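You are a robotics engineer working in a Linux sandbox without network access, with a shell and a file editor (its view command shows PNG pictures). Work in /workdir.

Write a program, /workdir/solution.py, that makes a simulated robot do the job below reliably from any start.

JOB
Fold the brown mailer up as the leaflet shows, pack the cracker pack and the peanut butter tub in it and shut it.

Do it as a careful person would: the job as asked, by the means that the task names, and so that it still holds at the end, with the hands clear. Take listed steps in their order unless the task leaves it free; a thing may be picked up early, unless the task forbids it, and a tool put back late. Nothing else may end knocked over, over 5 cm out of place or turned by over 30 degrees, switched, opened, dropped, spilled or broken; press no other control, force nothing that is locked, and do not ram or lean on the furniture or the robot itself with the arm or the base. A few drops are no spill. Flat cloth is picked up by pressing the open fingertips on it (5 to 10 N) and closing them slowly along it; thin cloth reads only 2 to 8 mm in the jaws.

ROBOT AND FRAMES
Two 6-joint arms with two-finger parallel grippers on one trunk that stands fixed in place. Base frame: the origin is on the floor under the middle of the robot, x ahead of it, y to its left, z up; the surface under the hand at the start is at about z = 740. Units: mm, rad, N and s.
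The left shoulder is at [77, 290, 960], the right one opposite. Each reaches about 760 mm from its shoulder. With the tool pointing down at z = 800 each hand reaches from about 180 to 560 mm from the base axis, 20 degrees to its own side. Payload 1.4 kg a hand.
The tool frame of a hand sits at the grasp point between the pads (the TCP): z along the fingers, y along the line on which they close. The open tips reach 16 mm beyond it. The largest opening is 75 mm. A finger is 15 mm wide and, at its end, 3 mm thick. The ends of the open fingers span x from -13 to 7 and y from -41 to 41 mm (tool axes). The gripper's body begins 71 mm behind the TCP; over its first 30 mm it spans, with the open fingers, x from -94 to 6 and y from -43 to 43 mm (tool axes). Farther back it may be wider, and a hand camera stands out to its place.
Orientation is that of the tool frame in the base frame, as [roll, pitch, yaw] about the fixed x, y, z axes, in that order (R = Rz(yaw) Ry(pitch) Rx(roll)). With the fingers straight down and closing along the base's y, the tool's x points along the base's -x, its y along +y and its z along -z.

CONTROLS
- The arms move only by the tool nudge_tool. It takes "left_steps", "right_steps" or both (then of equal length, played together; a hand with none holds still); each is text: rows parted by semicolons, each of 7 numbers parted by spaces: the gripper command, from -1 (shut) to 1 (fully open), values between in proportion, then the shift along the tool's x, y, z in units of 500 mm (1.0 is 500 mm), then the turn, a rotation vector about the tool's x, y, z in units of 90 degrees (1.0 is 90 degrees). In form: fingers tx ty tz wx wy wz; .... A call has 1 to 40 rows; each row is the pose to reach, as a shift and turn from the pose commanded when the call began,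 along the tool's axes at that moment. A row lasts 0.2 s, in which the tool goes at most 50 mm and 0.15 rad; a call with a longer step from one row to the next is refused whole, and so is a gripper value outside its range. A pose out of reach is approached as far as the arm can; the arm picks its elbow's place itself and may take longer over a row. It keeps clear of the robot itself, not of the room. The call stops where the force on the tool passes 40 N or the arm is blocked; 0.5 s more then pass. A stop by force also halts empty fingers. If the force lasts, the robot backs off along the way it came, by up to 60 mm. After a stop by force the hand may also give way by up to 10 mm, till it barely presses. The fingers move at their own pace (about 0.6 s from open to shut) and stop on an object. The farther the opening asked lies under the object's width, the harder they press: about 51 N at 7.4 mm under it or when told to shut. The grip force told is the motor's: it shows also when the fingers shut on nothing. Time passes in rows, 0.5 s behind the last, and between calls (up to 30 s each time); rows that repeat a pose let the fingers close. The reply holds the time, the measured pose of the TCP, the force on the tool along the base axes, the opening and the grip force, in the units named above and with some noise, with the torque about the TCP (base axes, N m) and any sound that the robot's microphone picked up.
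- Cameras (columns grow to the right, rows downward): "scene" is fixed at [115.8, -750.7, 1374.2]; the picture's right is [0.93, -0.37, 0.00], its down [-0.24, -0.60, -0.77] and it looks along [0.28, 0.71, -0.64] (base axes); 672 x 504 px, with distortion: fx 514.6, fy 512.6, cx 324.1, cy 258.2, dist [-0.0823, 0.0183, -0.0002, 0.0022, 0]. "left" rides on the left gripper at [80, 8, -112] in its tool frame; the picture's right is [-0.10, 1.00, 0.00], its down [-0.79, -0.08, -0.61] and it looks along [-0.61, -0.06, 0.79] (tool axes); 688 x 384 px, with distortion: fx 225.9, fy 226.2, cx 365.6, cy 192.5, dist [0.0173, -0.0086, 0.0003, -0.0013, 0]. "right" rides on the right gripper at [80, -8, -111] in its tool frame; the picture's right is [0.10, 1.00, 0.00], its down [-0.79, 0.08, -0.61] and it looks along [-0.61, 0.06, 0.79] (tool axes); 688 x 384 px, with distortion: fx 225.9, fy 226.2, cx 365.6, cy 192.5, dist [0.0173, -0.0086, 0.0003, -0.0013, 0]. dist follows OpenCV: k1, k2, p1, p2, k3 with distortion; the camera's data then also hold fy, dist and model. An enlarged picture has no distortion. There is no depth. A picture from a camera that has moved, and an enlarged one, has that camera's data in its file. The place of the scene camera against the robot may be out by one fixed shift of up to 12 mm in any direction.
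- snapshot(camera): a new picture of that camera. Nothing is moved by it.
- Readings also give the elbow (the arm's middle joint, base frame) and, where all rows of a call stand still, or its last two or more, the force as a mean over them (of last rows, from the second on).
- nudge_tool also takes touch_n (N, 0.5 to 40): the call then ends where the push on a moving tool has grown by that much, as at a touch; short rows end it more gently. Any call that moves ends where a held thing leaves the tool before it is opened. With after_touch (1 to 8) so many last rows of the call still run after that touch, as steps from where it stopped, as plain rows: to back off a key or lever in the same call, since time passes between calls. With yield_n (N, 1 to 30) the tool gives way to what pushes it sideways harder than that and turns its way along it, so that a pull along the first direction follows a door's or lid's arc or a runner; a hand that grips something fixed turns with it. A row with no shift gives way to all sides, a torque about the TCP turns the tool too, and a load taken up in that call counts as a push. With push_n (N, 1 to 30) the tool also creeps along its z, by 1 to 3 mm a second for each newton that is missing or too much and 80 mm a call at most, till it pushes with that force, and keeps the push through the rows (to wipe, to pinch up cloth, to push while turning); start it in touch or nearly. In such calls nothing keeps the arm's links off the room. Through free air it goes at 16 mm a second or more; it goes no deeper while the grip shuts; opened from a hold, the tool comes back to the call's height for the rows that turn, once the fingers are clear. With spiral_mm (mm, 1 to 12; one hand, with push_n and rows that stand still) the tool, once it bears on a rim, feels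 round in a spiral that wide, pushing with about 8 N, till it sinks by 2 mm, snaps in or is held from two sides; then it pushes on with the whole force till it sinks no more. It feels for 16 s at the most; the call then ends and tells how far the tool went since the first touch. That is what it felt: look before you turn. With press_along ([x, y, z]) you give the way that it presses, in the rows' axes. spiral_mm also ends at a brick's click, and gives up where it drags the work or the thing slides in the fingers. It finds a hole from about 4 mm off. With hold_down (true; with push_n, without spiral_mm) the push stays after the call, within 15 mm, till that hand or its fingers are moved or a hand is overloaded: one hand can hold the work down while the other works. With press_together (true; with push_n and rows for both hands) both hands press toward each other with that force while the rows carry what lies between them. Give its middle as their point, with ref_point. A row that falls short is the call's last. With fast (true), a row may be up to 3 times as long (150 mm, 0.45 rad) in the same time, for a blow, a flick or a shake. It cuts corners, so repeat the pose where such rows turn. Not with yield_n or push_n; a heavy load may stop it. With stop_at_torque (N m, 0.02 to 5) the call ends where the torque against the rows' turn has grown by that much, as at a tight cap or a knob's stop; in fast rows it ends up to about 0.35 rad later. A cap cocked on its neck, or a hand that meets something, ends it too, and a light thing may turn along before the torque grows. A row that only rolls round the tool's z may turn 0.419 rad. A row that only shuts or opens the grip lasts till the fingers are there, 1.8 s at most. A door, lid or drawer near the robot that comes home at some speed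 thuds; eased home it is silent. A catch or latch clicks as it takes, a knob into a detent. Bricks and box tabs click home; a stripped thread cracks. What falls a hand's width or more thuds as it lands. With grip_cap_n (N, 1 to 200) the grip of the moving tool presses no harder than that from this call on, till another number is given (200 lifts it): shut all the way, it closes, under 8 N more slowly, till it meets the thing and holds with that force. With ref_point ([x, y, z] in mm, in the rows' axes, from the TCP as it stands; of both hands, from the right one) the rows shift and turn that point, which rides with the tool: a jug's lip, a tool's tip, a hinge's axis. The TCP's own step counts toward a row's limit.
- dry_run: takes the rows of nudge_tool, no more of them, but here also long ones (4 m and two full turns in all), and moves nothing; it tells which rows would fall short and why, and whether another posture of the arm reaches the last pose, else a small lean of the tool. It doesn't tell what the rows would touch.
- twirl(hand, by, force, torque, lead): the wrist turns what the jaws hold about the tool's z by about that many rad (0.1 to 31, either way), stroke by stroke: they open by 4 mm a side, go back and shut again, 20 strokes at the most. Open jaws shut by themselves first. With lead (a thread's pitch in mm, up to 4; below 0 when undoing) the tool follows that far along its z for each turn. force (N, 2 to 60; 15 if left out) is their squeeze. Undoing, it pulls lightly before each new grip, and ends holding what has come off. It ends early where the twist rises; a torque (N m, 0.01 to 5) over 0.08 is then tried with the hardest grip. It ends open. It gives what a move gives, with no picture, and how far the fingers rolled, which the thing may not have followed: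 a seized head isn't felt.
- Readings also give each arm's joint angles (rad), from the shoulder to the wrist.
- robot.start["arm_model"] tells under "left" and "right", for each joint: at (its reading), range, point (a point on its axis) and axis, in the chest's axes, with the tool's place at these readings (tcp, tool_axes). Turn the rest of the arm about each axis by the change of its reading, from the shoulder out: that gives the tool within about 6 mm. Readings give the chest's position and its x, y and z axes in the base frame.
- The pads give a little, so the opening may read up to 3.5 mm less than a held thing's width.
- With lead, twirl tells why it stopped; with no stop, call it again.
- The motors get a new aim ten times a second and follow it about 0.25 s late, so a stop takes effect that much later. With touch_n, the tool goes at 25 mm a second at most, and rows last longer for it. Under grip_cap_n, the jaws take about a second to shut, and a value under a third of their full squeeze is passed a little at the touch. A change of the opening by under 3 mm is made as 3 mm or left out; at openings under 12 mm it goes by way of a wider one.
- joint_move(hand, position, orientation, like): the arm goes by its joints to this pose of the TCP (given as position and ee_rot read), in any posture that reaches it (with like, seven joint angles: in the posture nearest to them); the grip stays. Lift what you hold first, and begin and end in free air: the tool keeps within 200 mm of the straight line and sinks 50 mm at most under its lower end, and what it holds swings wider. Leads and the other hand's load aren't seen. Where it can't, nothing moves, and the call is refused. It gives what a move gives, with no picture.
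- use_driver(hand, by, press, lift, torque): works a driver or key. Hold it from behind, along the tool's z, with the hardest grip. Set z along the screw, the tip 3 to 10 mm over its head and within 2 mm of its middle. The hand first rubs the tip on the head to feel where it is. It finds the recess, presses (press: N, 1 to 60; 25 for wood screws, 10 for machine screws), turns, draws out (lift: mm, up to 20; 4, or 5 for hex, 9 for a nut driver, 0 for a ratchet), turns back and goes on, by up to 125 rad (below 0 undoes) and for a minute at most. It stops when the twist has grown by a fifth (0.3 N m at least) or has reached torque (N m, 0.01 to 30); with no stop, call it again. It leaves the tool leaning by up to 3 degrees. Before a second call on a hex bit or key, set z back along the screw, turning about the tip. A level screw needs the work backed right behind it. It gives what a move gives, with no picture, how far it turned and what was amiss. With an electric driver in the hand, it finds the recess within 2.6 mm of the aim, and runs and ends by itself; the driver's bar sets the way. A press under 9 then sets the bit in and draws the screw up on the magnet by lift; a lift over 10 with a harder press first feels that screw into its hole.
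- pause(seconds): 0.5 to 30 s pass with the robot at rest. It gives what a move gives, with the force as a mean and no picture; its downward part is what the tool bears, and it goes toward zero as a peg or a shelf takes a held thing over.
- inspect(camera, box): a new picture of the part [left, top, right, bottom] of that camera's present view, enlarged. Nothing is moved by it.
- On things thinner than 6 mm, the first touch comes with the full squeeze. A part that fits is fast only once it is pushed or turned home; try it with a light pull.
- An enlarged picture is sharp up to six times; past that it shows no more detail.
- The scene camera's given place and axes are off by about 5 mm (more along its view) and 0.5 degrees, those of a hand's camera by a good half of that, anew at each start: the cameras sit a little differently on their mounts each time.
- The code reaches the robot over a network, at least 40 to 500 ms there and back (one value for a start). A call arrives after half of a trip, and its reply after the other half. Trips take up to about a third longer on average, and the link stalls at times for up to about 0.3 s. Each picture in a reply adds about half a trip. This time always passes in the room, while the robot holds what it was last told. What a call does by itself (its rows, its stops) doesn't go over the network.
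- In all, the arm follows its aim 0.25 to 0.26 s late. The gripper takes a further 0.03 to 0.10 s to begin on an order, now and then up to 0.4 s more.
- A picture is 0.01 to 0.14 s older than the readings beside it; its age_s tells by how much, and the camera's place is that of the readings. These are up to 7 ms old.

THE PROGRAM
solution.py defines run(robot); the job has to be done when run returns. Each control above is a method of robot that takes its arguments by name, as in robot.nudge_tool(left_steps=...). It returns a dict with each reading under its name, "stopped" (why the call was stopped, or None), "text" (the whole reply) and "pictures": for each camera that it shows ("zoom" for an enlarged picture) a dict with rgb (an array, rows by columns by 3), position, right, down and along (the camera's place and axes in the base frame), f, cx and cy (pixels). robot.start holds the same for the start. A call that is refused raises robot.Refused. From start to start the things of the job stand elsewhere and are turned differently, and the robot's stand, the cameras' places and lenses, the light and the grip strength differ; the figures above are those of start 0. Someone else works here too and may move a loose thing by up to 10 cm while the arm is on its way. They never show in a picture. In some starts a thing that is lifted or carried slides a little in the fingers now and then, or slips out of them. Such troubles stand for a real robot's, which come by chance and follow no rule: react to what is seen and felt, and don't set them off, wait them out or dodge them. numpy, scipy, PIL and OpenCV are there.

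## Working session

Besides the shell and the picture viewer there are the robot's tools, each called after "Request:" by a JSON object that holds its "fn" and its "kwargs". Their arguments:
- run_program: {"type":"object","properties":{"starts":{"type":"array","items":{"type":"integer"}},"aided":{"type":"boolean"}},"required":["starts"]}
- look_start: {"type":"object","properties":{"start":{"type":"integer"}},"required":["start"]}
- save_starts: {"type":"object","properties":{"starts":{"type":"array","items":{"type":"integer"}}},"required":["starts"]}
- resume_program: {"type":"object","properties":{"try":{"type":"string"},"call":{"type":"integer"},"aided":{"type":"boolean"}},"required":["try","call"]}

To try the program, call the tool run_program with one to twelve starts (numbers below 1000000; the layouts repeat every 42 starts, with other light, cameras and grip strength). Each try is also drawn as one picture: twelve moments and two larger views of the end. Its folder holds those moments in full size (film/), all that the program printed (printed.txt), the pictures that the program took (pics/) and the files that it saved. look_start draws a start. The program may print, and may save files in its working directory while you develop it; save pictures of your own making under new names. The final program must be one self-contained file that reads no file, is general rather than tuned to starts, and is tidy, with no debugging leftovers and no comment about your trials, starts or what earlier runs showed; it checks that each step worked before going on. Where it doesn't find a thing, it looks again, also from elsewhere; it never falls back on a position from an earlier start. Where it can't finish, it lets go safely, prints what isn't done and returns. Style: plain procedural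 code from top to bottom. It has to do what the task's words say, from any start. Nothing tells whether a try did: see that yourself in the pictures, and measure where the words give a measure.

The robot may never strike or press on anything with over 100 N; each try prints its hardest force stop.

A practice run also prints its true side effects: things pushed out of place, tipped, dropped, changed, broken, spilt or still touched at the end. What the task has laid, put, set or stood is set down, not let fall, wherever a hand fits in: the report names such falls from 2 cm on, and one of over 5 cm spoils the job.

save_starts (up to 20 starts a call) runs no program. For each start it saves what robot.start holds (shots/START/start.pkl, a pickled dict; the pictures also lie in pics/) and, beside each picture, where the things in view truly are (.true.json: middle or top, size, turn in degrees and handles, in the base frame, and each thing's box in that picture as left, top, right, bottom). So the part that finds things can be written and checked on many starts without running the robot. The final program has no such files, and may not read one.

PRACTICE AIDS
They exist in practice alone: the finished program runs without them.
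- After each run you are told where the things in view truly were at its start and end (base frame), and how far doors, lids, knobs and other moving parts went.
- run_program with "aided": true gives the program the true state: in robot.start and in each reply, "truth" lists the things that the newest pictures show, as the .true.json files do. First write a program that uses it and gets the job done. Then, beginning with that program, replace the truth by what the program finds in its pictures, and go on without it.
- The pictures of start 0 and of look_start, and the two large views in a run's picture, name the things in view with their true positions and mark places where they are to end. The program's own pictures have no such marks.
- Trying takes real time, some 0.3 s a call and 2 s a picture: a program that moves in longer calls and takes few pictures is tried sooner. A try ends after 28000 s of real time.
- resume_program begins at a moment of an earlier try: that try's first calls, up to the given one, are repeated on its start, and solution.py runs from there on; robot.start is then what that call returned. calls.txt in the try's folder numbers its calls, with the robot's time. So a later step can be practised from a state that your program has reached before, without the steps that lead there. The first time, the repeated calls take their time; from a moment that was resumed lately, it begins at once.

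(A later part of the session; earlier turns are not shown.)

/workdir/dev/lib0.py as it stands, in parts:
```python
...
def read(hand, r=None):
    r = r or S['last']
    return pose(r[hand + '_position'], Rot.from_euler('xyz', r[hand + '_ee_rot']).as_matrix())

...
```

View /tmp/a.png

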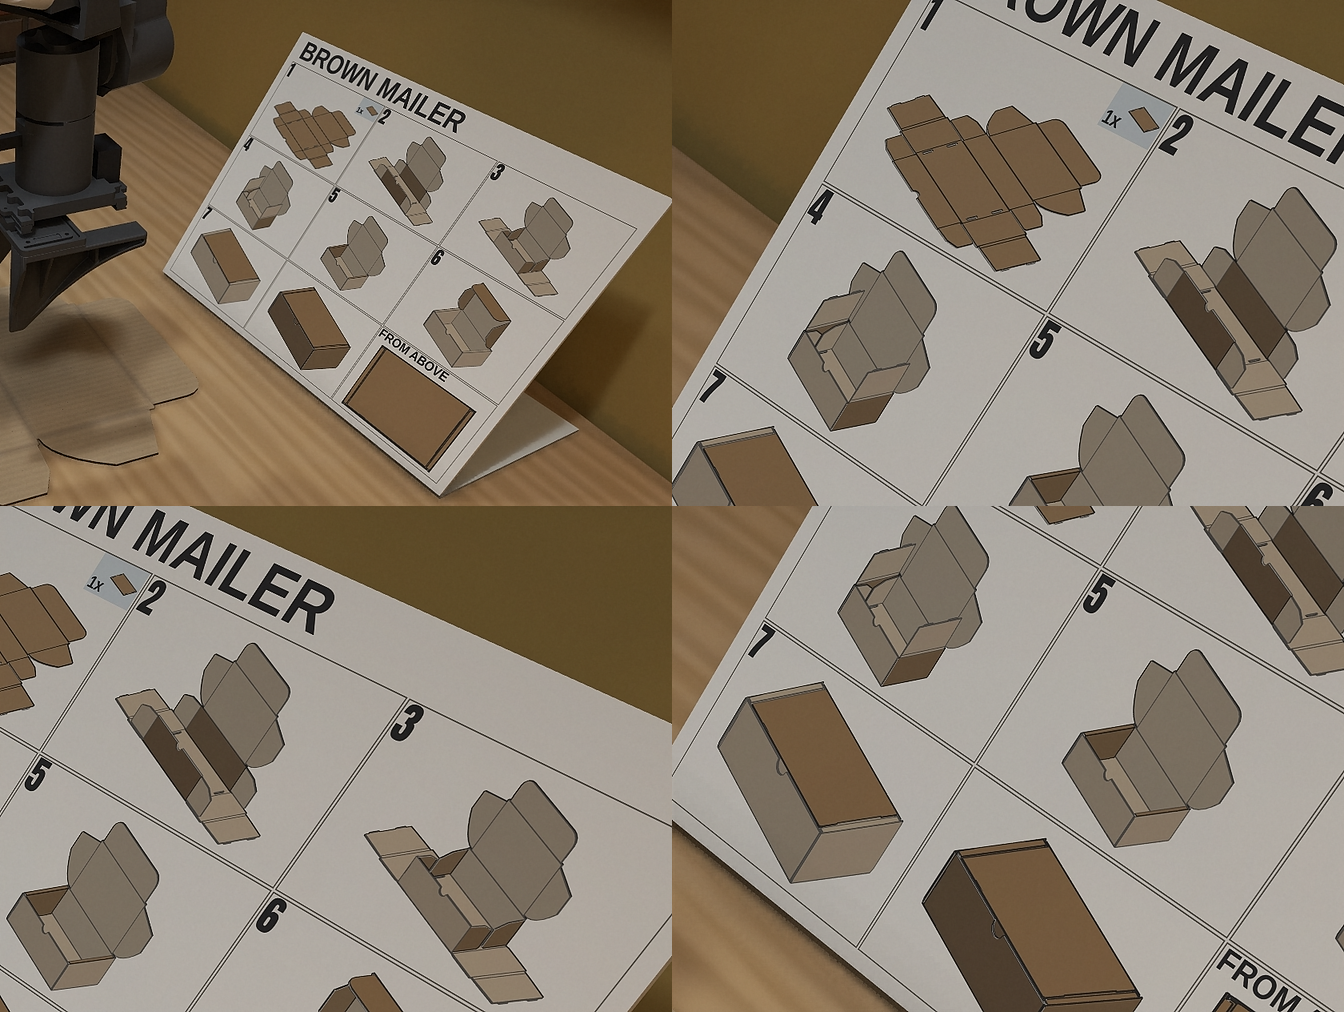

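```bash
cd /workdir; cat src/*.py > solution.py; mkdir -p dev/old; cp solution.py dev/old/clean_v1.py; python3 -c "exec(compile(open('solution.py').read(),'solution.py','exec'),{})"; grep -n -E "truth|open\(|pickle|DEV|log\(" solution.py | head; wc solution.py
```

```text
216:    log = np.log(cv2.GaussianBlur(rgb.astype(np.float32), (0, 0), 0.8) + 6)
 1770 10430 80373 solution.py
```

Request:
{"fn": "run_program", "kwargs": {"starts": [20,21,22,23,24,25,26,27,28,29], "aided": false}}

```text
start 20: the program ran to its end; ended at 918 s after 412 calls; force stops 0; side effects: none; picture: runs/099_start20/film.png
truly, at the start (base frame, mm): brown mailer middle [342.0, 27.0, 741.0], turned -78.0 degrees; cracker pack middle [420.0, -458.0, 749.0], turned 109.0 degrees; brown mailer inside top [346.0, 28.0, 743.0], turned -78.0 degrees; peanut butter tub middle [423.0, 290.0, 752.0], turned -93.0 degrees; brown mailer left outer wall middle [313.0, 167.0, 741.0], turned to 0.0 degrees (shut 90.0, open 0.0); brown mailer left wall top middle [306.0, 204.0, 741.0], turned to 0.0 degrees (shut 90.0, open 0.0); brown mailer left front ear middle [217.0, 139.0, 741.0], turned to -0.0 degrees (shut 90.0, open 0.0); brown mailer left back ear middle [413.0, 180.0, 741.0], turned to 0.0 degrees (shut 90.0, open 0.0); brown mailer front wall middle [244.0, 7.0, 741.0], turned to 0.0 degrees (shut 90.0, open 0.0); brown mailer back wall middle [441.0, 48.0, 741.0], turned to -0.0 degrees (shut 90.0, open 0.0); brown mailer left inner wall middle [298.0, 241.0, 741.0], turned to 0.0 degrees (shut 90.0, open 0.0); brown mailer right front ear middle [272.0, -125.0, 741.0], turned to -0.0 degrees (shut 90.0, open 0.0); brown mailer right wall top middle [379.0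, -150.0, 741.0], turned to 0.0 degrees (shut 90.0, open 0.0); brown mailer right outer wall middle [371.0, -113.0, 741.0], turned to 0.0 degrees (shut 90.0, open 0.0); brown mailer right inner wall middle [386.0, -186.0, 741.0], turned to 0.0 degrees (shut 90.0, open 0.0); brown mailer left lid wing middle [515.0, 189.0, 741.0], turned to 0.0 degrees (shut 90.0, open 0.0)
truly, at the end (base frame, mm): brown mailer right wall top middle [382.0, -105.0, 811.0], turned to 87.2 degrees (shut 90.0, open 0.0); brown mailer left wall top middle [397.0, 105.0, 811.0], turned to 88.6 degrees (shut 90.0, open 0.0); brown mailer right outer wall middle [382.0, -109.0, 776.0], turned to 89.6 degrees (shut 90.0, open 0.0); brown mailer left outer wall middle [397.0, 108.0, 776.0], turned to 89.6 degrees (shut 90.0, open 0.0); brown mailer right inner wall middle [382.0, -101.0, 777.0], turned to 92.2 degrees (shut 90.0, open 0.0); brown mailer left inner wall middle [396.0, 101.0, 777.0], turned to 90.8 degrees (shut 90.0, open 0.0); brown mailer left lid wing middle [396.0, 96.0, 782.0], turned to 90.6 degrees (shut 90.0, open 0.0); brown mailer lid middle [390.0, 0.0, 808.0], turned to 90.9 degrees (shut 90.0, open 0.0); brown mailer front wall middle [323.0, 4.0, 776.0], turned to 89.2 degrees (shut 90.0, open 0.0); brown mailer tuck flap middle [326.0, 4.0, 775.0], turned to 88.7 degrees (shut 90.0, open 0.0); brown mailer back wall middle [455.0, -5.0, 776.0], turned to 91.1 degrees (shut 90.0, open 0.0)
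truly, parts that move: brown mailer left outer wall turns from 90 (shut) to 0 (open) degrees: 0 at the start, 0 to 90.4 on the way, 89.6 at the end; brown mailer left wall top turns from 90 (shut) to 0 (open) degrees: 0 at the start, 0 to 98.4 on the way, 88.6 at the end; brown mailer left front ear turns from 90 (shut) to 0 (open) degrees: -0 at the start, -41.3 to 162.7 on the way, 89.6 at the end; brown mailer left back ear turns from 90 (shut) to 0 (open) degrees: 0 at the start, 0 to 152.4 on the way, 89.6 at the end; brown mailer front wall turns from 90 (shut) to 0 (open) degrees: 0 at the start, 0 to 148.9 on the way, 89.2 at the end; brown mailer back wall turns from 90 (shut) to 0 (open) degrees: -0 at the start, -0.1 to 91.1 on the way, 91.1 at the end; brown mailer left inner wall turns from 90 (shut) to 0 (open) degrees: 0 at the start, -0.1 to 100.5 on the way, 90.8 at the end; brown mailer right front ear turns from 90 (shut) to 0 (open) degrees: -0 at the start, -41.3 to 162.4 on the way, 89.6 at the end
The mailer is folded, packed and shut.

start 21: the program ran to its end; ended at 884 s after 397 calls; force stops 0; side effects: none; picture: runs/099_start21/film.png
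truly, at the start (base frame, mm): brown mailer middle [370.0, 36.0, 741.0], turned -58.0 degrees; cracker pack middle [448.0, -319.0, 749.0], turned 39.0 degrees; brown mailer inside top [373.0, 38.0, 743.0], turned -58.0 degrees; peanut butter tub middle [407.0, 302.0, 752.0], turned -111.0 degrees; brown mailer left back ear middle [383.0, 204.0, 741.0], turned to 0.0 degrees (shut 90.0, open 0.0); brown mailer right front ear middle [357.0, -131.0, 741.0], turned to -0.0 degrees (shut 90.0, open 0.0); brown mailer left outer wall middle [294.0, 157.0, 741.0], turned to 0.0 degrees (shut 90.0, open 0.0); brown mailer left wall top middle [274.0, 189.0, 741.0], turned to 0.0 degrees (shut 90.0, open 0.0); brown mailer left inner wall middle [254.0, 221.0, 741.0], turned to 0.0 degrees (shut 90.0, open 0.0); brown mailer front wall middle [284.0, -17.0, 741.0], turned to 0.0 degrees (shut 90.0, open 0.0); brown mailer left lid wing middle [475.0, 247.0, 741.0], turned to 0.0 degrees (shut 90.0, open 0.0); brown mailer right outer wall middle [446.0, -85.0, 741.0], turned to 0.0 degrees (shut 90.0, open 0.0); brown mailer back wall middle [456.0, 90.0, 741.0], turned to -0.0 degrees (shut 90.0, open 0.0); brown mailer right wall top middle [466.0, -117.0, 741.0], turned to 0.0 degrees (shut 90.0, open 0.0); brown mailer left front ear middle [214.0, 98.0, 741.0], turned to -0.0 degrees (shut 90.0, open 0.0); brown mailer right inner wall middle [486.0, -149.0, 741.0], turned to 0.0 degrees (shut 90.0, open 0.0)
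truly, at the end (base frame, mm): brown mailer middle [393.0, 17.0, 741.0], turned -92.0 degrees; brown mailer left wall top middle [396.0, 122.0, 810.0], turned to 91.2 degrees (shut 90.0, open 0.0); brown mailer left outer wall middle [396.0, 126.0, 776.0], turned to 89.6 degrees (shut 90.0, open 0.0); brown mailer left inner wall middle [396.0, 119.0, 776.0], turned to 88.2 degrees (shut 90.0, open 0.0); brown mailer left lid wing middle [396.0, 114.0, 782.0], turned to 90.8 degrees (shut 90.0, open 0.0); brown mailer right wall top middle [389.0, -88.0, 811.0], turned to 85.9 degrees (shut 90.0, open 0.0); brown mailer right outer wall middle [389.0, -91.0, 776.0], turned to 89.6 degrees (shut 90.0, open 0.0); brown mailer right inner wall middle [389.0, -84.0, 777.0], turned to 93.5 degrees (shut 90.0, open 0.0); brown mailer lid middle [393.0, 17.0, 808.0], turned to 90.9 degrees (shut 90.0, open 0.0); brown mailer front wall middle [326.0, 19.0, 776.0], turned to 89.2 degrees (shut 90.0, open 0.0); brown mailer tuck flap middle [329.0, 19.0, 775.0], turned to 88.7 degrees (shut 90.0, open 0.0); brown mailer back wall middle [458.0, 15.0, 776.0], turned to 91.1 degrees (shut 90.0, open 0.0); orange t-shirt middle [365.0, -728.0, 768.0], its own corners (two of the hem, then the upper outer ends) [[367.0, -684.0, 742.0], [355.0, -754.0, 741.0], [431.0, -705.0, 751.0], [395.0, -654.0, 741.0]], the middle of its top edge [399.0, -672.0, 754.0], 19% lying open
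truly, parts that move: brown mailer left back ear turns from 90 (shut) to 0 (open) degrees: 0 at the start, -0.1 to 155.5 on the way, 89.6 at the end; brown mailer right front ear turns from 90 (shut) to 0 (open) degrees: -0 at the start, -41.8 to 167.3 on the way, 89.6 at the end; brown mailer left outer wall turns from 90 (shut) to 0 (open) degrees: 0 at the start, 0 to 90.4 on the way, 89.6 at the end; brown mailer left wall top turns from 90 (shut) to 0 (open) degrees: 0 at the start, -0.1 to 98.5 on the way, 91.2 at the end; brown mailer left inner wall turns from 90 (shut) to 0 (open) degrees: 0 at the start, 0 to 99.3 on the way, 88.2 at the end; brown mailer front wall turns from 90 (shut) to 0 (open) degrees: 0 at the start, 0 to 150.6 on the way, 89.2 at the end; brown mailer left lid wing turns from 90 (shut) to 0 (open) degrees: 0 at the start, 0 to 164.6 on the way, 90.8 at the end; brown mailer right outer wall turns from 90 (shut) to 0 (open) degrees: 0 at the start, 0 to 90.4 on the way, 89.6 at the end
The mailer is folded, packed and shut.

start 22: the program ran to its end; ended at 789 s after 292 calls; force stops 0; side effects: taster right side is still touched; taster left side is still touched; taster left roll is still touched; taster left inner is still touched; picture: runs/099_start22/film.png
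truly, at the start (base frame, mm): brown mailer middle [406.0, 96.0, 741.0], turned -76.0 degrees; cracker pack middle [515.0, -301.0, 749.0], turned 33.0 degrees; brown mailer inside top [410.0, 97.0, 743.0], turned -76.0 degrees; peanut butter tub middle [499.0, 359.0, 752.0], turned -101.0 degrees; brown mailer right front ear middle [344.0, -60.0, 741.0], turned to -0.0 degrees (shut 90.0, open 0.0); brown mailer right wall top middle [452.0, -80.0, 741.0], turned to 0.0 degrees (shut 90.0, open 0.0); brown mailer right outer wall middle [442.0, -43.0, 741.0], turned to 0.0 degrees (shut 90.0, open 0.0); brown mailer right inner wall middle [461.0, -116.0, 741.0], turned to 0.0 degrees (shut 90.0, open 0.0); brown mailer front wall middle [309.0, 70.0, 741.0], turned to 0.0 degrees (shut 90.0, open 0.0); brown mailer right back ear middle [537.0, -10.0, 741.0], turned to 0.0 degrees (shut 90.0, open 0.0); brown mailer left inner wall middle [352.0, 307.0, 741.0], turned to 0.0 degrees (shut 90.0, open 0.0); brown mailer back wall middle [504.0, 121.0, 741.0], turned to -0.0 degrees (shut 90.0, open 0.0); brown mailer left wall top middle [361.0, 271.0, 741.0], turned to 0.0 degrees (shut 90.0, open 0.0); brown mailer left front ear middle [276.0, 201.0, 741.0], turned to -0.0 degrees (shut 90.0, open 0.0); brown mailer left outer wall middle [371.0, 234.0, 741.0], turned to 0.0 degrees (shut 90.0, open 0.0); brown mailer right lid wing middle [632.0, 27.0, 741.0], turned to 0.0 degrees (shut 90.0, open 0.0)
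truly, at the end (base frame, mm): brown mailer middle [276.0, 278.0, 848.0], turned -129.0 degrees; cracker pack middle [429.0, -394.0, 749.0], turned 89.0 degrees; brown mailer inside top [279.0, 276.0, 848.0], turned -129.0 degrees; peanut butter tub middle [499.0, 359.0, 752.0], turned -101.0 degrees; brown mailer left inner wall middle [347.0, 320.0, 960.0], turned to 115.4 degrees (shut 90.0, open 0.0); brown mailer left outer wall middle [349.0, 349.0, 934.0], turned to 51.1 degrees (shut 90.0, open 0.0); brown mailer left front ear middle [304.0, 342.0, 939.0], turned to 93.8 degrees (shut 90.0, open 0.0); brown mailer left wall top middle [364.0, 347.0, 969.0], turned to 3.3 degrees (shut 90.0, open 0.0); brown mailer left back ear middle [366.0, 308.0, 911.0], turned to 98.5 degrees (shut 90.0, open 0.0); brown mailer left lid wing middle [416.0, 247.0, 985.0], turned to 0.3 degrees (shut 90.0, open 0.0); brown mailer front wall middle [223.0, 284.0, 900.0], turned to 90.2 degrees (shut 90.0, open 0.0); brown mailer back wall middle [336.0, 229.0, 849.0], turned to 85.2 degrees (shut 90.0, open 0.0); brown mailer lid middle [349.0, 164.0, 923.0], turned to -0.1 degrees (shut 90.0, open 0.0); brown mailer right inner wall middle [222.0, 188.0, 826.0], turned to 94.1 degrees (shut 90.0, open 0.0); brown mailer right wall top middle [222.0, 164.0, 851.0], turned to 85.3 degrees (shut 90.0, open 0.0); brown mailer right outer wall middle [218.0, 184.0, 822.0], turned to 89.6 degrees (shut 90.0, open 0.0)
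truly, parts that move: brown mailer right front ear turns from 90 (shut) to 0 (open) degrees: -0 at the start, -41 to 163.8 on the way, 89.6 at the end; brown mailer right wall top turns from 90 (shut) to 0 (open) degrees: 0 at the start, 0 to 98.3 on the way, 85.3 at the end; brown mailer right outer wall turns from 90 (shut) to 0 (open) degrees: 0 at the start, 0 to 90.4 on the way, 89.6 at the end; brown mailer right inner wall turns from 90 (shut) to 0 (open) degrees: 0 at the start, -0.1 to 99.2 on the way, 94.1 at the end; brown mailer front wall turns from 90 (shut) to 0 (open) degrees: 0 at the start, 0 to 148.1 on the way, 90.2 at the end; brown mailer right back ear turns from 90 (shut) to 0 (open) degrees: 0 at the start, 0 to 167 on the way, 89.6 at the end; brown mailer left inner wall turns from 90 (shut) to 0 (open) degrees: 0 at the start, -0.1 to 115.4 on the way, 115.4 at the end; brown mailer back wall turns from 90 (shut) to 0 (open) degrees: -0 at the start, -0.1 to 89.1 on the way, 85.2 at the end
The mailer is not folded, packed or shut: the tabs of the left wall did not click into their slots.

start 23: the program ran to its end; ended at 864 s after 377 calls; force stops 0; side effects: none; picture: runs/099_start23/film.png
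truly, at the start (base frame, mm): brown mailer middle [372.0, -4.0, 741.0], turned -95.0 degrees; cracker pack middle [381.0, -361.0, 749.0], turned 22.0 degrees; brown mailer inside top [376.0, -4.0, 743.0], turned -95.0 degrees; peanut butter tub middle [411.0, 334.0, 752.0], turned -86.0 degrees; brown mailer right front ear middle [260.0, -130.0, 741.0], turned to -0.0 degrees (shut 90.0, open 0.0); brown mailer right outer wall middle [359.0, -147.0, 741.0], turned to 0.0 degrees (shut 90.0, open 0.0); brown mailer right wall top middle [356.0, -184.0, 741.0], turned to 0.0 degrees (shut 90.0, open 0.0); brown mailer right inner wall middle [352.0, -221.0, 741.0], turned to 0.0 degrees (shut 90.0, open 0.0); brown mailer left front ear middle [284.0, 139.0, 741.0], turned to -0.0 degrees (shut 90.0, open 0.0); brown mailer front wall middle [271.0, 5.0, 741.0], turned to 0.0 degrees (shut 90.0, open 0.0); brown mailer left outer wall middle [384.0, 138.0, 741.0], turned to 0.0 degrees (shut 90.0, open 0.0); brown mailer right back ear middle [459.0, -147.0, 741.0], turned to 0.0 degrees (shut 90.0, open 0.0); brown mailer left wall top middle [388.0, 176.0, 741.0], turned to 0.0 degrees (shut 90.0, open 0.0); brown mailer left inner wall middle [391.0, 213.0, 741.0], turned to 0.0 degrees (shut 90.0, open 0.0); brown mailer back wall middle [472.0, -13.0, 741.0], turned to -0.0 degrees (shut 90.0, open 0.0); brown mailer left back ear middle [483.0, 122.0, 741.0], turned to 0.0 degrees (shut 90.0, open 0.0)
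truly, at the end (base frame, mm): brown mailer left wall top middle [391.0, 107.0, 811.0], turned to 85.8 degrees (shut 90.0, open 0.0); brown mailer right wall top middle [369.0, -102.0, 811.0], turned to 88.9 degrees (shut 90.0, open 0.0); brown mailer left outer wall middle [391.0, 111.0, 776.0], turned to 89.6 degrees (shut 90.0, open 0.0); brown mailer left inner wall middle [391.0, 104.0, 777.0], turned to 93.6 degrees (shut 90.0, open 0.0); brown mailer left lid wing middle [390.0, 99.0, 782.0], turned to 90.7 degrees (shut 90.0, open 0.0); brown mailer right outer wall middle [369.0, -105.0, 776.0], turned to 89.6 degrees (shut 90.0, open 0.0); brown mailer right inner wall middle [370.0, -98.0, 777.0], turned to 90.5 degrees (shut 90.0, open 0.0); brown mailer front wall middle [314.0, 10.0, 776.0], turned to 89.2 degrees (shut 90.0, open 0.0); brown mailer lid middle [380.0, 3.0, 808.0], turned to 90.9 degrees (shut 90.0, open 0.0); brown mailer tuck flap middle [317.0, 9.0, 775.0], turned to 88.7 degrees (shut 90.0, open 0.0); brown mailer back wall middle [446.0, -4.0, 776.0], turned to 91.1 degrees (shut 90.0, open 0.0); orange t-shirt middle [315.0, -728.0, 768.0], its own corners (two of the hem, then the upper outer ends) [[317.0, -684.0, 742.0], [305.0, -754.0, 741.0], [381.0, -705.0, 751.0], [345.0, -654.0, 741.0]], the middle of its top edge [349.0, -672.0, 754.0], 19% lying open
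truly, parts that move: brown mailer right front ear turns from 90 (shut) to 0 (open) degrees: -0 at the start, -58.7 to 165.5 on the way, 89.6 at the end; brown mailer right outer wall turns from 90 (shut) to 0 (open) degrees: 0 at the start, 0 to 90.4 on the way, 89.6 at the end; brown mailer right wall top turns from 90 (shut) to 0 (open) degrees: 0 at the start, 0 to 97.1 on the way, 88.9 at the end; brown mailer right inner wall turns from 90 (shut) to 0 (open) degrees: 0 at the start, -0.1 to 110.4 on the way, 90.5 at the end; brown mailer left front ear turns from 90 (shut) to 0 (open) degrees: -0 at the start, -58.7 to 161.5 on the way, 89.6 at the end; brown mailer front wall turns from 90 (shut) to 0 (open) degrees: 0 at the start, 0 to 156.5 on the way, 89.2 at the end; brown mailer left outer wall turns from 90 (shut) to 0 (open) degrees: 0 at the start, -0.1 to 90.4 on the way, 89.6 at the end; brown mailer right back ear turns from 90 (shut) to 0 (open) degrees: 0 at the start, 0 to 157.8 on the way, 89.6 at the end
The mailer is folded, packed and shut.

start 24: the program ran to its end; ended at 910 s after 458 calls; force stops 1, the hardest at 40 N; side effects: none; picture: runs/099_start24/film.png
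truly, at the start (base frame, mm): brown mailer middle [290.0, 126.0, 741.0], turned -78.0 degrees; cracker pack middle [301.0, -310.0, 749.0], turned -162.0 degrees; brown mailer inside top [294.0, 127.0, 743.0], turned -78.0 degrees; peanut butter tub middle [405.0, 385.0, 752.0], turned -81.0 degrees; brown mailer right wall top middle [326.0, -51.0, 741.0], turned to 0.0 degrees (shut 90.0, open 0.0); brown mailer right front ear middle [219.0, -26.0, 741.0], turned to -0.0 degrees (shut 90.0, open 0.0); brown mailer right outer wall middle [318.0, -14.0, 741.0], turned to 0.0 degrees (shut 90.0, open 0.0); brown mailer right inner wall middle [333.0, -87.0, 741.0], turned to 0.0 degrees (shut 90.0, open 0.0); brown mailer left back ear middle [361.0, 279.0, 741.0], turned to 0.0 degrees (shut 90.0, open 0.0); brown mailer left outer wall middle [261.0, 267.0, 741.0], turned to 0.0 degrees (shut 90.0, open 0.0); brown mailer back wall middle [389.0, 147.0, 741.0], turned to -0.0 degrees (shut 90.0, open 0.0); brown mailer left wall top middle [254.0, 304.0, 741.0], turned to 0.0 degrees (shut 90.0, open 0.0); brown mailer left inner wall middle [246.0, 340.0, 741.0], turned to 0.0 degrees (shut 90.0, open 0.0); brown mailer right back ear middle [414.0, 14.0, 741.0], turned to 0.0 degrees (shut 90.0, open 0.0); brown mailer left front ear middle [165.0, 239.0, 741.0], turned to -0.0 degrees (shut 90.0, open 0.0); brown mailer left lid wing middle [463.0, 287.0, 741.0], turned to 0.0 degrees (shut 90.0, open 0.0)
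truly, at the end (base frame, mm): brown mailer right wall top middle [361.0, -116.0, 811.0], turned to 87.4 degrees (shut 90.0, open 0.0); brown mailer right outer wall middle [361.0, -119.0, 776.0], turned to 89.6 degrees (shut 90.0, open 0.0); brown mailer right inner wall middle [361.0, -112.0, 777.0], turned to 92.0 degrees (shut 90.0, open 0.0); brown mailer left wall top middle [367.0, 94.0, 811.0], turned to 87.9 degrees (shut 90.0, open 0.0); brown mailer left outer wall middle [368.0, 98.0, 776.0], turned to 89.6 degrees (shut 90.0, open 0.0); brown mailer left inner wall middle [367.0, 91.0, 777.0], turned to 91.5 degrees (shut 90.0, open 0.0); brown mailer left lid wing middle [367.0, 86.0, 782.0], turned to 89.6 degrees (shut 90.0, open 0.0); brown mailer lid middle [364.0, -11.0, 808.0], turned to 90.9 degrees (shut 90.0, open 0.0); brown mailer front wall middle [297.0, -9.0, 776.0], turned to 89.2 degrees (shut 90.0, open 0.0); brown mailer tuck flap middle [300.0, -9.0, 775.0], turned to 88.7 degrees (shut 90.0, open 0.0); brown mailer back wall middle [430.0, -13.0, 776.0], turned to 91.1 degrees (shut 90.0, open 0.0); orange t-shirt middle [315.0, -678.0, 768.0], its own corners (two of the hem, then the upper outer ends) [[317.0, -634.0, 742.0], [305.0, -704.0, 741.0], [381.0, -655.0, 751.0], [345.0, -604.0, 741.0]], the middle of its top edge [349.0, -622.0, 754.0], 19% lying open
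truly, parts that move: brown mailer right wall top turns from 90 (shut) to 0 (open) degrees: 0 at the start, 0 to 98.5 on the way, 87.4 at the end; brown mailer right front ear turns from 90 (shut) to 0 (open) degrees: -0 at the start, -41.3 to 163.3 on the way, 89.6 at the end; brown mailer right outer wall turns from 90 (shut) to 0 (open) degrees: 0 at the start, 0 to 90.4 on the way, 89.6 at the end; brown mailer right inner wall turns from 90 (shut) to 0 (open) degrees: 0 at the start, -0.2 to 105.4 on the way, 92 at the end; brown mailer left back ear turns from 90 (shut) to 0 (open) degrees: 0 at the start, 0 to 123.7 on the way, 89.6 at the end; brown mailer left outer wall turns from 90 (shut) to 0 (open) degrees: 0 at the start, 0 to 90.4 on the way, 89.6 at the end; brown mailer back wall turns from 90 (shut) to 0 (open) degrees: -0 at the start, -0 to 91.1 on the way, 91.1 at the end; brown mailer left wall top turns from 90 (shut) to 0 (open) degrees: 0 at the start, 0 to 98.4 on the way, 87.9 at the end
The mailer is folded, packed and shut.

start 25: the program ran to its end; ended at 858 s after 380 calls; force stops 0; side effects: none; picture: runs/099_start25/film.png
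truly, at the start (base frame, mm): brown mailer middle [409.0, -68.0, 741.0], turned -57.0 degrees; cracker pack middle [458.0, -486.0, 749.0], turned -157.0 degrees; brown mailer inside top [413.0, -65.0, 743.0], turned -57.0 degrees; peanut butter tub middle [466.0, 280.0, 752.0], turned -72.0 degrees; brown mailer left wall top middle [310.0, 83.0, 741.0], turned to 0.0 degrees (shut 90.0, open 0.0); brown mailer left inner wall middle [289.0, 114.0, 741.0], turned to 0.0 degrees (shut 90.0, open 0.0); brown mailer left outer wall middle [331.0, 52.0, 741.0], turned to 0.0 degrees (shut 90.0, open 0.0); brown mailer front wall middle [325.0, -123.0, 741.0], turned to 0.0 degrees (shut 90.0, open 0.0); brown mailer right front ear middle [400.0, -235.0, 741.0], turned to -0.0 degrees (shut 90.0, open 0.0); brown mailer left back ear middle [418.0, 100.0, 741.0], turned to 0.0 degrees (shut 90.0, open 0.0); brown mailer left front ear middle [252.0, -10.0, 741.0], turned to -0.0 degrees (shut 90.0, open 0.0); brown mailer right outer wall middle [488.0, -187.0, 741.0], turned to 0.0 degrees (shut 90.0, open 0.0); brown mailer right wall top middle [509.0, -219.0, 741.0], turned to 0.0 degrees (shut 90.0, open 0.0); brown mailer left lid wing middle [510.0, 146.0, 741.0], turned to 0.0 degrees (shut 90.0, open 0.0); brown mailer right inner wall middle [529.0, -250.0, 741.0], turned to 0.0 degrees (shut 90.0, open 0.0); brown mailer back wall middle [494.0, -12.0, 741.0], turned to -0.0 degrees (shut 90.0, open 0.0)
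truly, at the end (base frame, mm): brown mailer left wall top middle [391.0, 118.0, 811.0], turned to 89.1 degrees (shut 90.0, open 0.0); brown mailer left outer wall middle [391.0, 122.0, 776.0], turned to 89.6 degrees (shut 90.0, open 0.0); brown mailer left lid wing middle [391.0, 110.0, 782.0], turned to 89.7 degrees (shut 90.0, open 0.0); brown mailer left inner wall middle [391.0, 115.0, 777.0], turned to 90.4 degrees (shut 90.0, open 0.0); brown mailer right wall top middle [383.0, -92.0, 811.0], turned to 86.6 degrees (shut 90.0, open 0.0); brown mailer right outer wall middle [382.0, -95.0, 776.0], turned to 89.6 degrees (shut 90.0, open 0.0); brown mailer right inner wall middle [383.0, -88.0, 777.0], turned to 92.8 degrees (shut 90.0, open 0.0); brown mailer lid middle [387.0, 13.0, 808.0], turned to 90.9 degrees (shut 90.0, open 0.0); brown mailer front wall middle [320.0, 16.0, 776.0], turned to 89.2 degrees (shut 90.0, open 0.0); brown mailer tuck flap middle [323.0, 16.0, 775.0], turned to 88.7 degrees (shut 90.0, open 0.0); brown mailer back wall middle [453.0, 11.0, 776.0], turned to 91.1 degrees (shut 90.0, open 0.0)
truly, parts that move: brown mailer left wall top turns from 90 (shut) to 0 (open) degrees: 0 at the start, 0 to 98.6 on the way, 89.1 at the end; brown mailer left inner wall turns from 90 (shut) to 0 (open) degrees: 0 at the start, -0.1 to 109.9 on the way, 90.4 at the end; brown mailer left outer wall turns from 90 (shut) to 0 (open) degrees: 0 at the start, 0 to 90.5 on the way, 89.6 at the end; brown mailer front wall turns from 90 (shut) to 0 (open) degrees: 0 at the start, 0 to 150.8 on the way, 89.2 at the end; brown mailer right front ear turns from 90 (shut) to 0 (open) degrees: -0 at the start, -41.8 to 166.7 on the way, 89.6 at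 the end; brown mailer left back ear turns from 90 (shut) to 0 (open) degrees: 0 at the start, -0.1 to 168.7 on the way, 89.6 at the end; brown mailer left front ear turns from 90 (shut) to 0 (open) degrees: -0 at the start, -41.8 to 166.4 on the way, 89.6 at the end; brown mailer right outer wall turns from 90 (shut) to 0 (open) degrees: 0 at the start, -0.1 to 90.4 on the way, 89.6 at the end
The mailer is folded, packed and shut.

start 26: the program ran to its end; ended at 908 s after 422 calls; force stops 1, the hardest at 40 N; side effects: none; picture: runs/099_start26/film.png
truly, at the start (base frame, mm): brown mailer middle [323.0, -94.0, 741.0], turned -128.0 degrees; cracker pack middle [365.0, -403.0, 749.0], turned -3.0 degrees; brown mailer inside top [326.0, -97.0, 743.0], turned -128.0 degrees; peanut butter tub middle [365.0, 288.0, 752.0], turned -62.0 degrees; brown mailer left front ear middle [327.0, 73.0, 741.0], turned to -0.0 degrees (shut 90.0, open 0.0); brown mailer right outer wall middle [236.0, -208.0, 741.0], turned to 0.0 degrees (shut 90.0, open 0.0); brown mailer front wall middle [243.0, -33.0, 741.0], turned to 0.0 degrees (shut 90.0, open 0.0); brown mailer right wall top middle [213.0, -238.0, 741.0], turned to 0.0 degrees (shut 90.0, open 0.0); brown mailer right back ear middle [319.0, -262.0, 741.0], turned to 0.0 degrees (shut 90.0, open 0.0); brown mailer right inner wall middle [190.0, -267.0, 741.0], turned to 0.0 degrees (shut 90.0, open 0.0); brown mailer right front ear middle [162.0, -140.0, 741.0], turned to -0.0 degrees (shut 90.0, open 0.0); brown mailer left outer wall middle [410.0, 19.0, 741.0], turned to 0.0 degrees (shut 90.0, open 0.0); brown mailer back wall middle [403.0, -156.0, 741.0], turned to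 -0.0 degrees (shut 90.0, open 0.0); brown mailer left wall top middle [433.0, 49.0, 741.0], turned to 0.0 degrees (shut 90.0, open 0.0); brown mailer left inner wall middle [456.0, 78.0, 741.0], turned to 0.0 degrees (shut 90.0, open 0.0); brown mailer right lid wing middle [407.0, -315.0, 741.0], turned to 0.0 degrees (shut 90.0, open 0.0)
truly, at the end (base frame, mm): brown mailer middle [380.0, -7.0, 741.0], turned -95.0 degrees; brown mailer left wall top middle [389.0, 97.0, 810.0], turned to 91.8 degrees (shut 90.0, open 0.0); brown mailer right wall top middle [372.0, -112.0, 811.0], turned to 88.1 degrees (shut 90.0, open 0.0); brown mailer left outer wall middle [389.0, 101.0, 776.0], turned to 89.6 degrees (shut 90.0, open 0.0); brown mailer right outer wall middle [372.0, -116.0, 776.0], turned to 89.6 degrees (shut 90.0, open 0.0); brown mailer left inner wall middle [388.0, 94.0, 776.0], turned to 87.6 degrees (shut 90.0, open 0.0); brown mailer left lid wing middle [388.0, 89.0, 782.0], turned to 90.1 degrees (shut 90.0, open 0.0); brown mailer right inner wall middle [372.0, -109.0, 777.0], turned to 91.3 degrees (shut 90.0, open 0.0); brown mailer lid middle [381.0, -8.0, 808.0], turned to 90.9 degrees (shut 90.0, open 0.0); brown mailer front wall middle [314.0, -2.0, 776.0], turned to 89.2 degrees (shut 90.0, open 0.0); brown mailer tuck flap middle [317.0, -2.0, 775.0], turned to 88.7 degrees (shut 90.0, open 0.0); brown mailer back wall middle [446.0, -13.0, 776.0], turned to 91.1 degrees (shut 90.0, open 0.0)
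truly, parts that move: brown mailer left front ear turns from 90 (shut) to 0 (open) degrees: -0 at the start, -43.5 to 165 on the way, 89.6 at the end; brown mailer right outer wall turns from 90 (shut) to 0 (open) degrees: 0 at the start, 0 to 90.4 on the way, 89.6 at the end; brown mailer front wall turns from 90 (shut) to 0 (open) degrees: 0 at the start, 0 to 152.1 on the way, 89.2 at the end; brown mailer right wall top turns from 90 (shut) to 0 (open) degrees: 0 at the start, 0 to 98.5 on the way, 88.1 at the end; brown mailer right back ear turns from 90 (shut) to 0 (open) degrees: 0 at the start, -0.1 to 141.9 on the way, 89.6 at the end; brown mailer right inner wall turns from 90 (shut) to 0 (open) degrees: 0 at the start, -0.1 to 110.5 on the way, 91.3 at the end; brown mailer right front ear turns from 90 (shut) to 0 (open) degrees: -0 at the start, -43.5 to 162.3 on the way, 89.6 at the end; brown mailer left outer wall turns from 90 (shut) to 0 (open) degrees: 0 at the start, 0 to 90.4 on the way, 89.6 at the end
The mailer is folded, packed and shut.

start 27: the program ran to its end; ended at 967 s after 387 calls; force stops 0; side effects: none; picture: runs/099_start27/film.png
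truly, at the start (base frame, mm): brown mailer middle [417.0, -26.0, 741.0], turned -110.0 degrees; cracker pack middle [487.0, -347.0, 749.0], turned 170.0 degrees; brown mailer inside top [421.0, -27.0, 743.0], turned -110.0 degrees; peanut butter tub middle [525.0, 307.0, 752.0], turned -88.0 degrees; brown mailer left front ear middle [371.0, 136.0, 741.0], turned to -0.0 degrees (shut 90.0, open 0.0); brown mailer front wall middle [323.0, 9.0, 741.0], turned to 0.0 degrees (shut 90.0, open 0.0); brown mailer left outer wall middle [467.0, 108.0, 741.0], turned to 0.0 degrees (shut 90.0, open 0.0); brown mailer left wall top middle [480.0, 144.0, 741.0], turned to 0.0 degrees (shut 90.0, open 0.0); brown mailer left inner wall middle [493.0, 179.0, 741.0], turned to 0.0 degrees (shut 90.0, open 0.0); brown mailer right front ear middle [277.0, -117.0, 741.0], turned to -0.0 degrees (shut 90.0, open 0.0); brown mailer left back ear middle [558.0, 66.0, 741.0], turned to 0.0 degrees (shut 90.0, open 0.0); brown mailer back wall middle [512.0, -61.0, 741.0], turned to -0.0 degrees (shut 90.0, open 0.0); brown mailer right outer wall middle [367.0, -160.0, 741.0], turned to 0.0 degrees (shut 90.0, open 0.0); brown mailer right inner wall middle [341.0, -230.0, 741.0], turned to 0.0 degrees (shut 90.0, open 0.0); orange t-shirt middle [415.0, -728.0, 768.0], its own corners (two of the hem, then the upper outer ends) [[417.0, -684.0, 742.0], [405.0, -754.0, 741.0], [481.0, -705.0, 751.0], [445.0, -654.0, 741.0]], the middle of its top edge [449.0, -672.0, 754.0], 19% lying open; brown mailer right wall top middle [354.0, -195.0, 741.0], turned to 0.0 degrees (shut 90.0, open 0.0)
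truly, at the end (base frame, mm): brown mailer middle [392.0, -8.0, 741.0], turned -93.0 degrees; brown mailer right wall top middle [387.0, -113.0, 810.0], turned to 92.1 degrees (shut 90.0, open 0.0); brown mailer left wall top middle [397.0, 97.0, 811.0], turned to 90.3 degrees (shut 90.0, open 0.0); brown mailer right outer wall middle [387.0, -117.0, 776.0], turned to 89.6 degrees (shut 90.0, open 0.0); brown mailer right inner wall middle [388.0, -110.0, 776.0], turned to 87.3 degrees (shut 90.0, open 0.0); brown mailer left outer wall middle [397.0, 100.0, 776.0], turned to 89.6 degrees (shut 90.0, open 0.0); brown mailer left lid wing middle [396.0, 89.0, 782.0], turned to 89.2 degrees (shut 90.0, open 0.0); brown mailer left inner wall middle [396.0, 93.0, 776.0], turned to 89.1 degrees (shut 90.0, open 0.0); brown mailer lid middle [392.0, -8.0, 808.0], turned to 90.9 degrees (shut 90.0, open 0.0); brown mailer front wall middle [325.0, -5.0, 776.0], turned to 89.2 degrees (shut 90.0, open 0.0); brown mailer tuck flap middle [328.0, -6.0, 775.0], turned to 88.7 degrees (shut 90.0, open 0.0); brown mailer back wall middle [458.0, -11.0, 776.0], turned to 91.1 degrees (shut 90.0, open 0.0)
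truly, parts that move: brown mailer left front ear turns from 90 (shut) to 0 (open) degrees: -0 at the start, -41.5 to 165.9 on the way, 89.6 at the end; brown mailer front wall turns from 90 (shut) to 0 (open) degrees: 0 at the start, 0 to 150.1 on the way, 89.2 at the end; brown mailer left outer wall turns from 90 (shut) to 0 (open) degrees: 0 at the start, 0 to 90.4 on the way, 89.6 at the end; brown mailer left wall top turns from 90 (shut) to 0 (open) degrees: 0 at the start, 0 to 98.6 on the way, 90.3 at the end; brown mailer left inner wall turns from 90 (shut) to 0 (open) degrees: 0 at the start, -0.1 to 99.1 on the way, 89.1 at the end; brown mailer right front ear turns from 90 (shut) to 0 (open) degrees: -0 at the start, -41.5 to 166.8 on the way, 89.6 at the end; brown mailer left back ear turns from 90 (shut) to 0 (open) degrees: 0 at the start, 0 to 164 on the way, 89.6 at the end; brown mailer back wall turns from 90 (shut) to 0 (open) degrees: -0 at the start, -0.1 to 91.1 on the way, 91.1 at the end
The mailer is folded, packed and shut.

start 28: the program ran to its end; ended at 878 s after 413 calls; force stops 0; side effects: none; picture: runs/099_start28/film.png
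truly, at the start (base frame, mm): brown mailer middle [355.0, -40.0, 741.0], turned -78.0 degrees; cracker pack middle [370.0, -536.0, 749.0], turned -42.0 degrees; brown mailer inside top [359.0, -39.0, 743.0], turned -78.0 degrees; peanut butter tub middle [390.0, 205.0, 752.0], turned -90.0 degrees; brown mailer left front ear middle [229.0, 71.0, 741.0], turned to -0.0 degrees (shut 90.0, open 0.0); brown mailer left outer wall middle [325.0, 100.0, 741.0], turned to 0.0 degrees (shut 90.0, open 0.0); brown mailer front wall middle [257.0, -61.0, 741.0], turned to 0.0 degrees (shut 90.0, open 0.0); brown mailer right front ear middle [287.0, -193.0, 741.0], turned to -0.0 degrees (shut 90.0, open 0.0); brown mailer left wall top middle [316.0, 137.0, 741.0], turned to 0.0 degrees (shut 90.0, open 0.0); brown mailer right inner wall middle [402.0, -253.0, 741.0], turned to 0.0 degrees (shut 90.0, open 0.0); brown mailer right wall top middle [394.0, -216.0, 741.0], turned to 0.0 degrees (shut 90.0, open 0.0); brown mailer right outer wall middle [386.0, -179.0, 741.0], turned to 0.0 degrees (shut 90.0, open 0.0); brown mailer left inner wall middle [309.0, 173.0, 741.0], turned to 0.0 degrees (shut 90.0, open 0.0); brown mailer left back ear middle [424.0, 114.0, 741.0], turned to 0.0 degrees (shut 90.0, open 0.0); brown mailer back wall middle [454.0, -18.0, 741.0], turned to -0.0 degrees (shut 90.0, open 0.0); brown mailer right back ear middle [481.0, -150.0, 741.0], turned to 0.0 degrees (shut 90.0, open 0.0)
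truly, at the end (base frame, mm): brown mailer right wall top middle [402.0, -114.0, 811.0], turned to 86.8 degrees (shut 90.0, open 0.0); brown mailer right outer wall middle [402.0, -117.0, 776.0], turned to 89.6 degrees (shut 90.0, open 0.0); brown mailer left wall top middle [409.0, 97.0, 811.0], turned to 87.9 degrees (shut 90.0, open 0.0); brown mailer right inner wall middle [402.0, -110.0, 777.0], turned to 92.6 degrees (shut 90.0, open 0.0); brown mailer right lid wing middle [402.0, -104.0, 782.0], turned to 94.2 degrees (shut 90.0, open 0.0); brown mailer left outer wall middle [410.0, 100.0, 776.0], turned to 89.6 degrees (shut 90.0, open 0.0); brown mailer left inner wall middle [409.0, 93.0, 777.0], turned to 91.5 degrees (shut 90.0, open 0.0); brown mailer left lid wing middle [409.0, 89.0, 782.0], turned to 89.2 degrees (shut 90.0, open 0.0); brown mailer lid middle [406.0, -9.0, 808.0], turned to 90.9 degrees (shut 90.0, open 0.0); brown mailer front wall middle [339.0, -6.0, 776.0], turned to 89.2 degrees (shut 90.0, open 0.0); brown mailer tuck flap middle [342.0, -6.0, 775.0], turned to 88.7 degrees (shut 90.0, open 0.0); brown mailer back wall middle [471.0, -11.0, 776.0], turned to 91.1 degrees (shut 90.0, open 0.0)
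truly, parts that move: brown mailer left front ear turns from 90 (shut) to 0 (open) degrees: -0 at the start, -40.7 to 167.4 on the way, 89.6 at the end; brown mailer left outer wall turns from 90 (shut) to 0 (open) degrees: 0 at the start, 0 to 90.4 on the way, 89.6 at the end; brown mailer front wall turns from 90 (shut) to 0 (open) degrees: 0 at the start, 0 to 148.2 on the way, 89.2 at the end; brown mailer right front ear turns from 90 (shut) to 0 (open) degrees: -0 at the start, -40.7 to 162.7 on the way, 89.6 at the end; brown mailer left wall top turns from 90 (shut) to 0 (open) degrees: 0 at the start, -0.1 to 98.7 on the way, 87.9 at the end; brown mailer right inner wall turns from 90 (shut) to 0 (open) degrees: 0 at the start, -0.1 to 111 on the way, 92.6 at the end; brown mailer right wall top turns from 90 (shut) to 0 (open) degrees: 0 at the start, 0 to 98.9 on the way, 86.8 at the end; brown mailer right outer wall turns from 90 (shut) to 0 (open) degrees: 0 at the start, 0 to 90.4 on the way, 89.6 at the end
The mailer is folded, packed and shut.

start 29: the program ran to its end; ended at 872 s after 422 calls; force stops 0; side effects: none; picture: runs/099_start29/film.png
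truly, at the start (base frame, mm): brown mailer middle [287.0, 38.0, 741.0], turned -74.0 degrees; cracker pack middle [386.0, -364.0, 749.0], turned 153.0 degrees; brown mailer inside top [291.0, 39.0, 743.0], turned -74.0 degrees; peanut butter tub middle [428.0, 372.0, 752.0], turned -103.0 degrees; brown mailer right outer wall middle [326.0, -100.0, 741.0], turned to 0.0 degrees (shut 90.0, open 0.0); brown mailer right wall top middle [336.0, -136.0, 741.0], turned to 0.0 degrees (shut 90.0, open 0.0); brown mailer right inner wall middle [347.0, -172.0, 741.0], turned to 0.0 degrees (shut 90.0, open 0.0); brown mailer right front ear middle [228.0, -119.0, 741.0], turned to -0.0 degrees (shut 90.0, open 0.0); brown mailer right back ear middle [420.0, -65.0, 741.0], turned to 0.0 degrees (shut 90.0, open 0.0); brown mailer left outer wall middle [248.0, 175.0, 741.0], turned to 0.0 degrees (shut 90.0, open 0.0); brown mailer left back ear middle [346.0, 195.0, 741.0], turned to 0.0 degrees (shut 90.0, open 0.0); brown mailer left wall top middle [238.0, 212.0, 741.0], turned to 0.0 degrees (shut 90.0, open 0.0); brown mailer left inner wall middle [228.0, 248.0, 741.0], turned to 0.0 degrees (shut 90.0, open 0.0); brown mailer back wall middle [385.0, 65.0, 741.0], turned to -0.0 degrees (shut 90.0, open 0.0); brown mailer front wall middle [190.0, 10.0, 741.0], turned to 0.0 degrees (shut 90.0, open 0.0); brown mailer left front ear middle [154.0, 141.0, 741.0], turned to -0.0 degrees (shut 90.0, open 0.0)
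truly, at the end (base frame, mm): brown mailer left wall top middle [370.0, 116.0, 810.0], turned to 91.1 degrees (shut 90.0, open 0.0); brown mailer right wall top middle [371.0, -94.0, 811.0], turned to 86.0 degrees (shut 90.0, open 0.0); brown mailer left outer wall middle [370.0, 120.0, 776.0], turned to 89.6 degrees (shut 90.0, open 0.0); brown mailer left inner wall middle [370.0, 113.0, 776.0], turned to 88.3 degrees (shut 90.0, open 0.0); brown mailer left lid wing middle [370.0, 106.0, 782.0], turned to 94.0 degrees (shut 90.0, open 0.0); brown mailer right outer wall middle [371.0, -97.0, 776.0], turned to 89.6 degrees (shut 90.0, open 0.0); brown mailer right inner wall middle [371.0, -90.0, 777.0], turned to 93.4 degrees (shut 90.0, open 0.0); brown mailer lid middle [371.0, 11.0, 808.0], turned to 90.9 degrees (shut 90.0, open 0.0); brown mailer front wall middle [304.0, 11.0, 776.0], turned to 89.2 degrees (shut 90.0, open 0.0); brown mailer tuck flap middle [307.0, 11.0, 775.0], turned to 88.7 degrees (shut 90.0, open 0.0); brown mailer back wall middle [437.0, 12.0, 776.0], turned to 91.1 degrees (shut 90.0, open 0.0); orange t-shirt middle [315.0, -678.0, 768.0], its own corners (two of the hem, then the upper outer ends) [[317.0, -634.0, 742.0], [305.0, -704.0, 741.0], [381.0, -655.0, 751.0], [345.0, -604.0, 741.0]], the middle of its top edge [349.0, -622.0, 754.0], 19% lying open
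truly, parts that move: brown mailer right outer wall turns from 90 (shut) to 0 (open) degrees: 0 at the start, 0 to 90.4 on the way, 89.6 at the end; brown mailer right wall top turns from 90 (shut) to 0 (open) degrees: 0 at the start, 0 to 98.7 on the way, 86 at the end; brown mailer right inner wall turns from 90 (shut) to 0 (open) degrees: 0 at the start, -0.1 to 110.9 on the way, 93.4 at the end; brown mailer right front ear turns from 90 (shut) to 0 (open) degrees: -0 at the start, -42 to 166.6 on the way, 89.6 at the end; brown mailer right back ear turns from 90 (shut) to 0 (open) degrees: 0 at the start, 0 to 127.6 on the way, 89.6 at the end; brown mailer left outer wall turns from 90 (shut) to 0 (open) degrees: 0 at the start, 0 to 90.4 on the way, 89.6 at the end; brown mailer left back ear turns from 90 (shut) to 0 (open) degrees: 0 at the start, 0 to 130 on the way, 89.6 at the end; brown mailer left wall top turns from 90 (shut) to 0 (open) degrees: 0 at the start, 0 to 98.3 on the way, 91.1 at the end
The mailer is folded, packed and shut.
```

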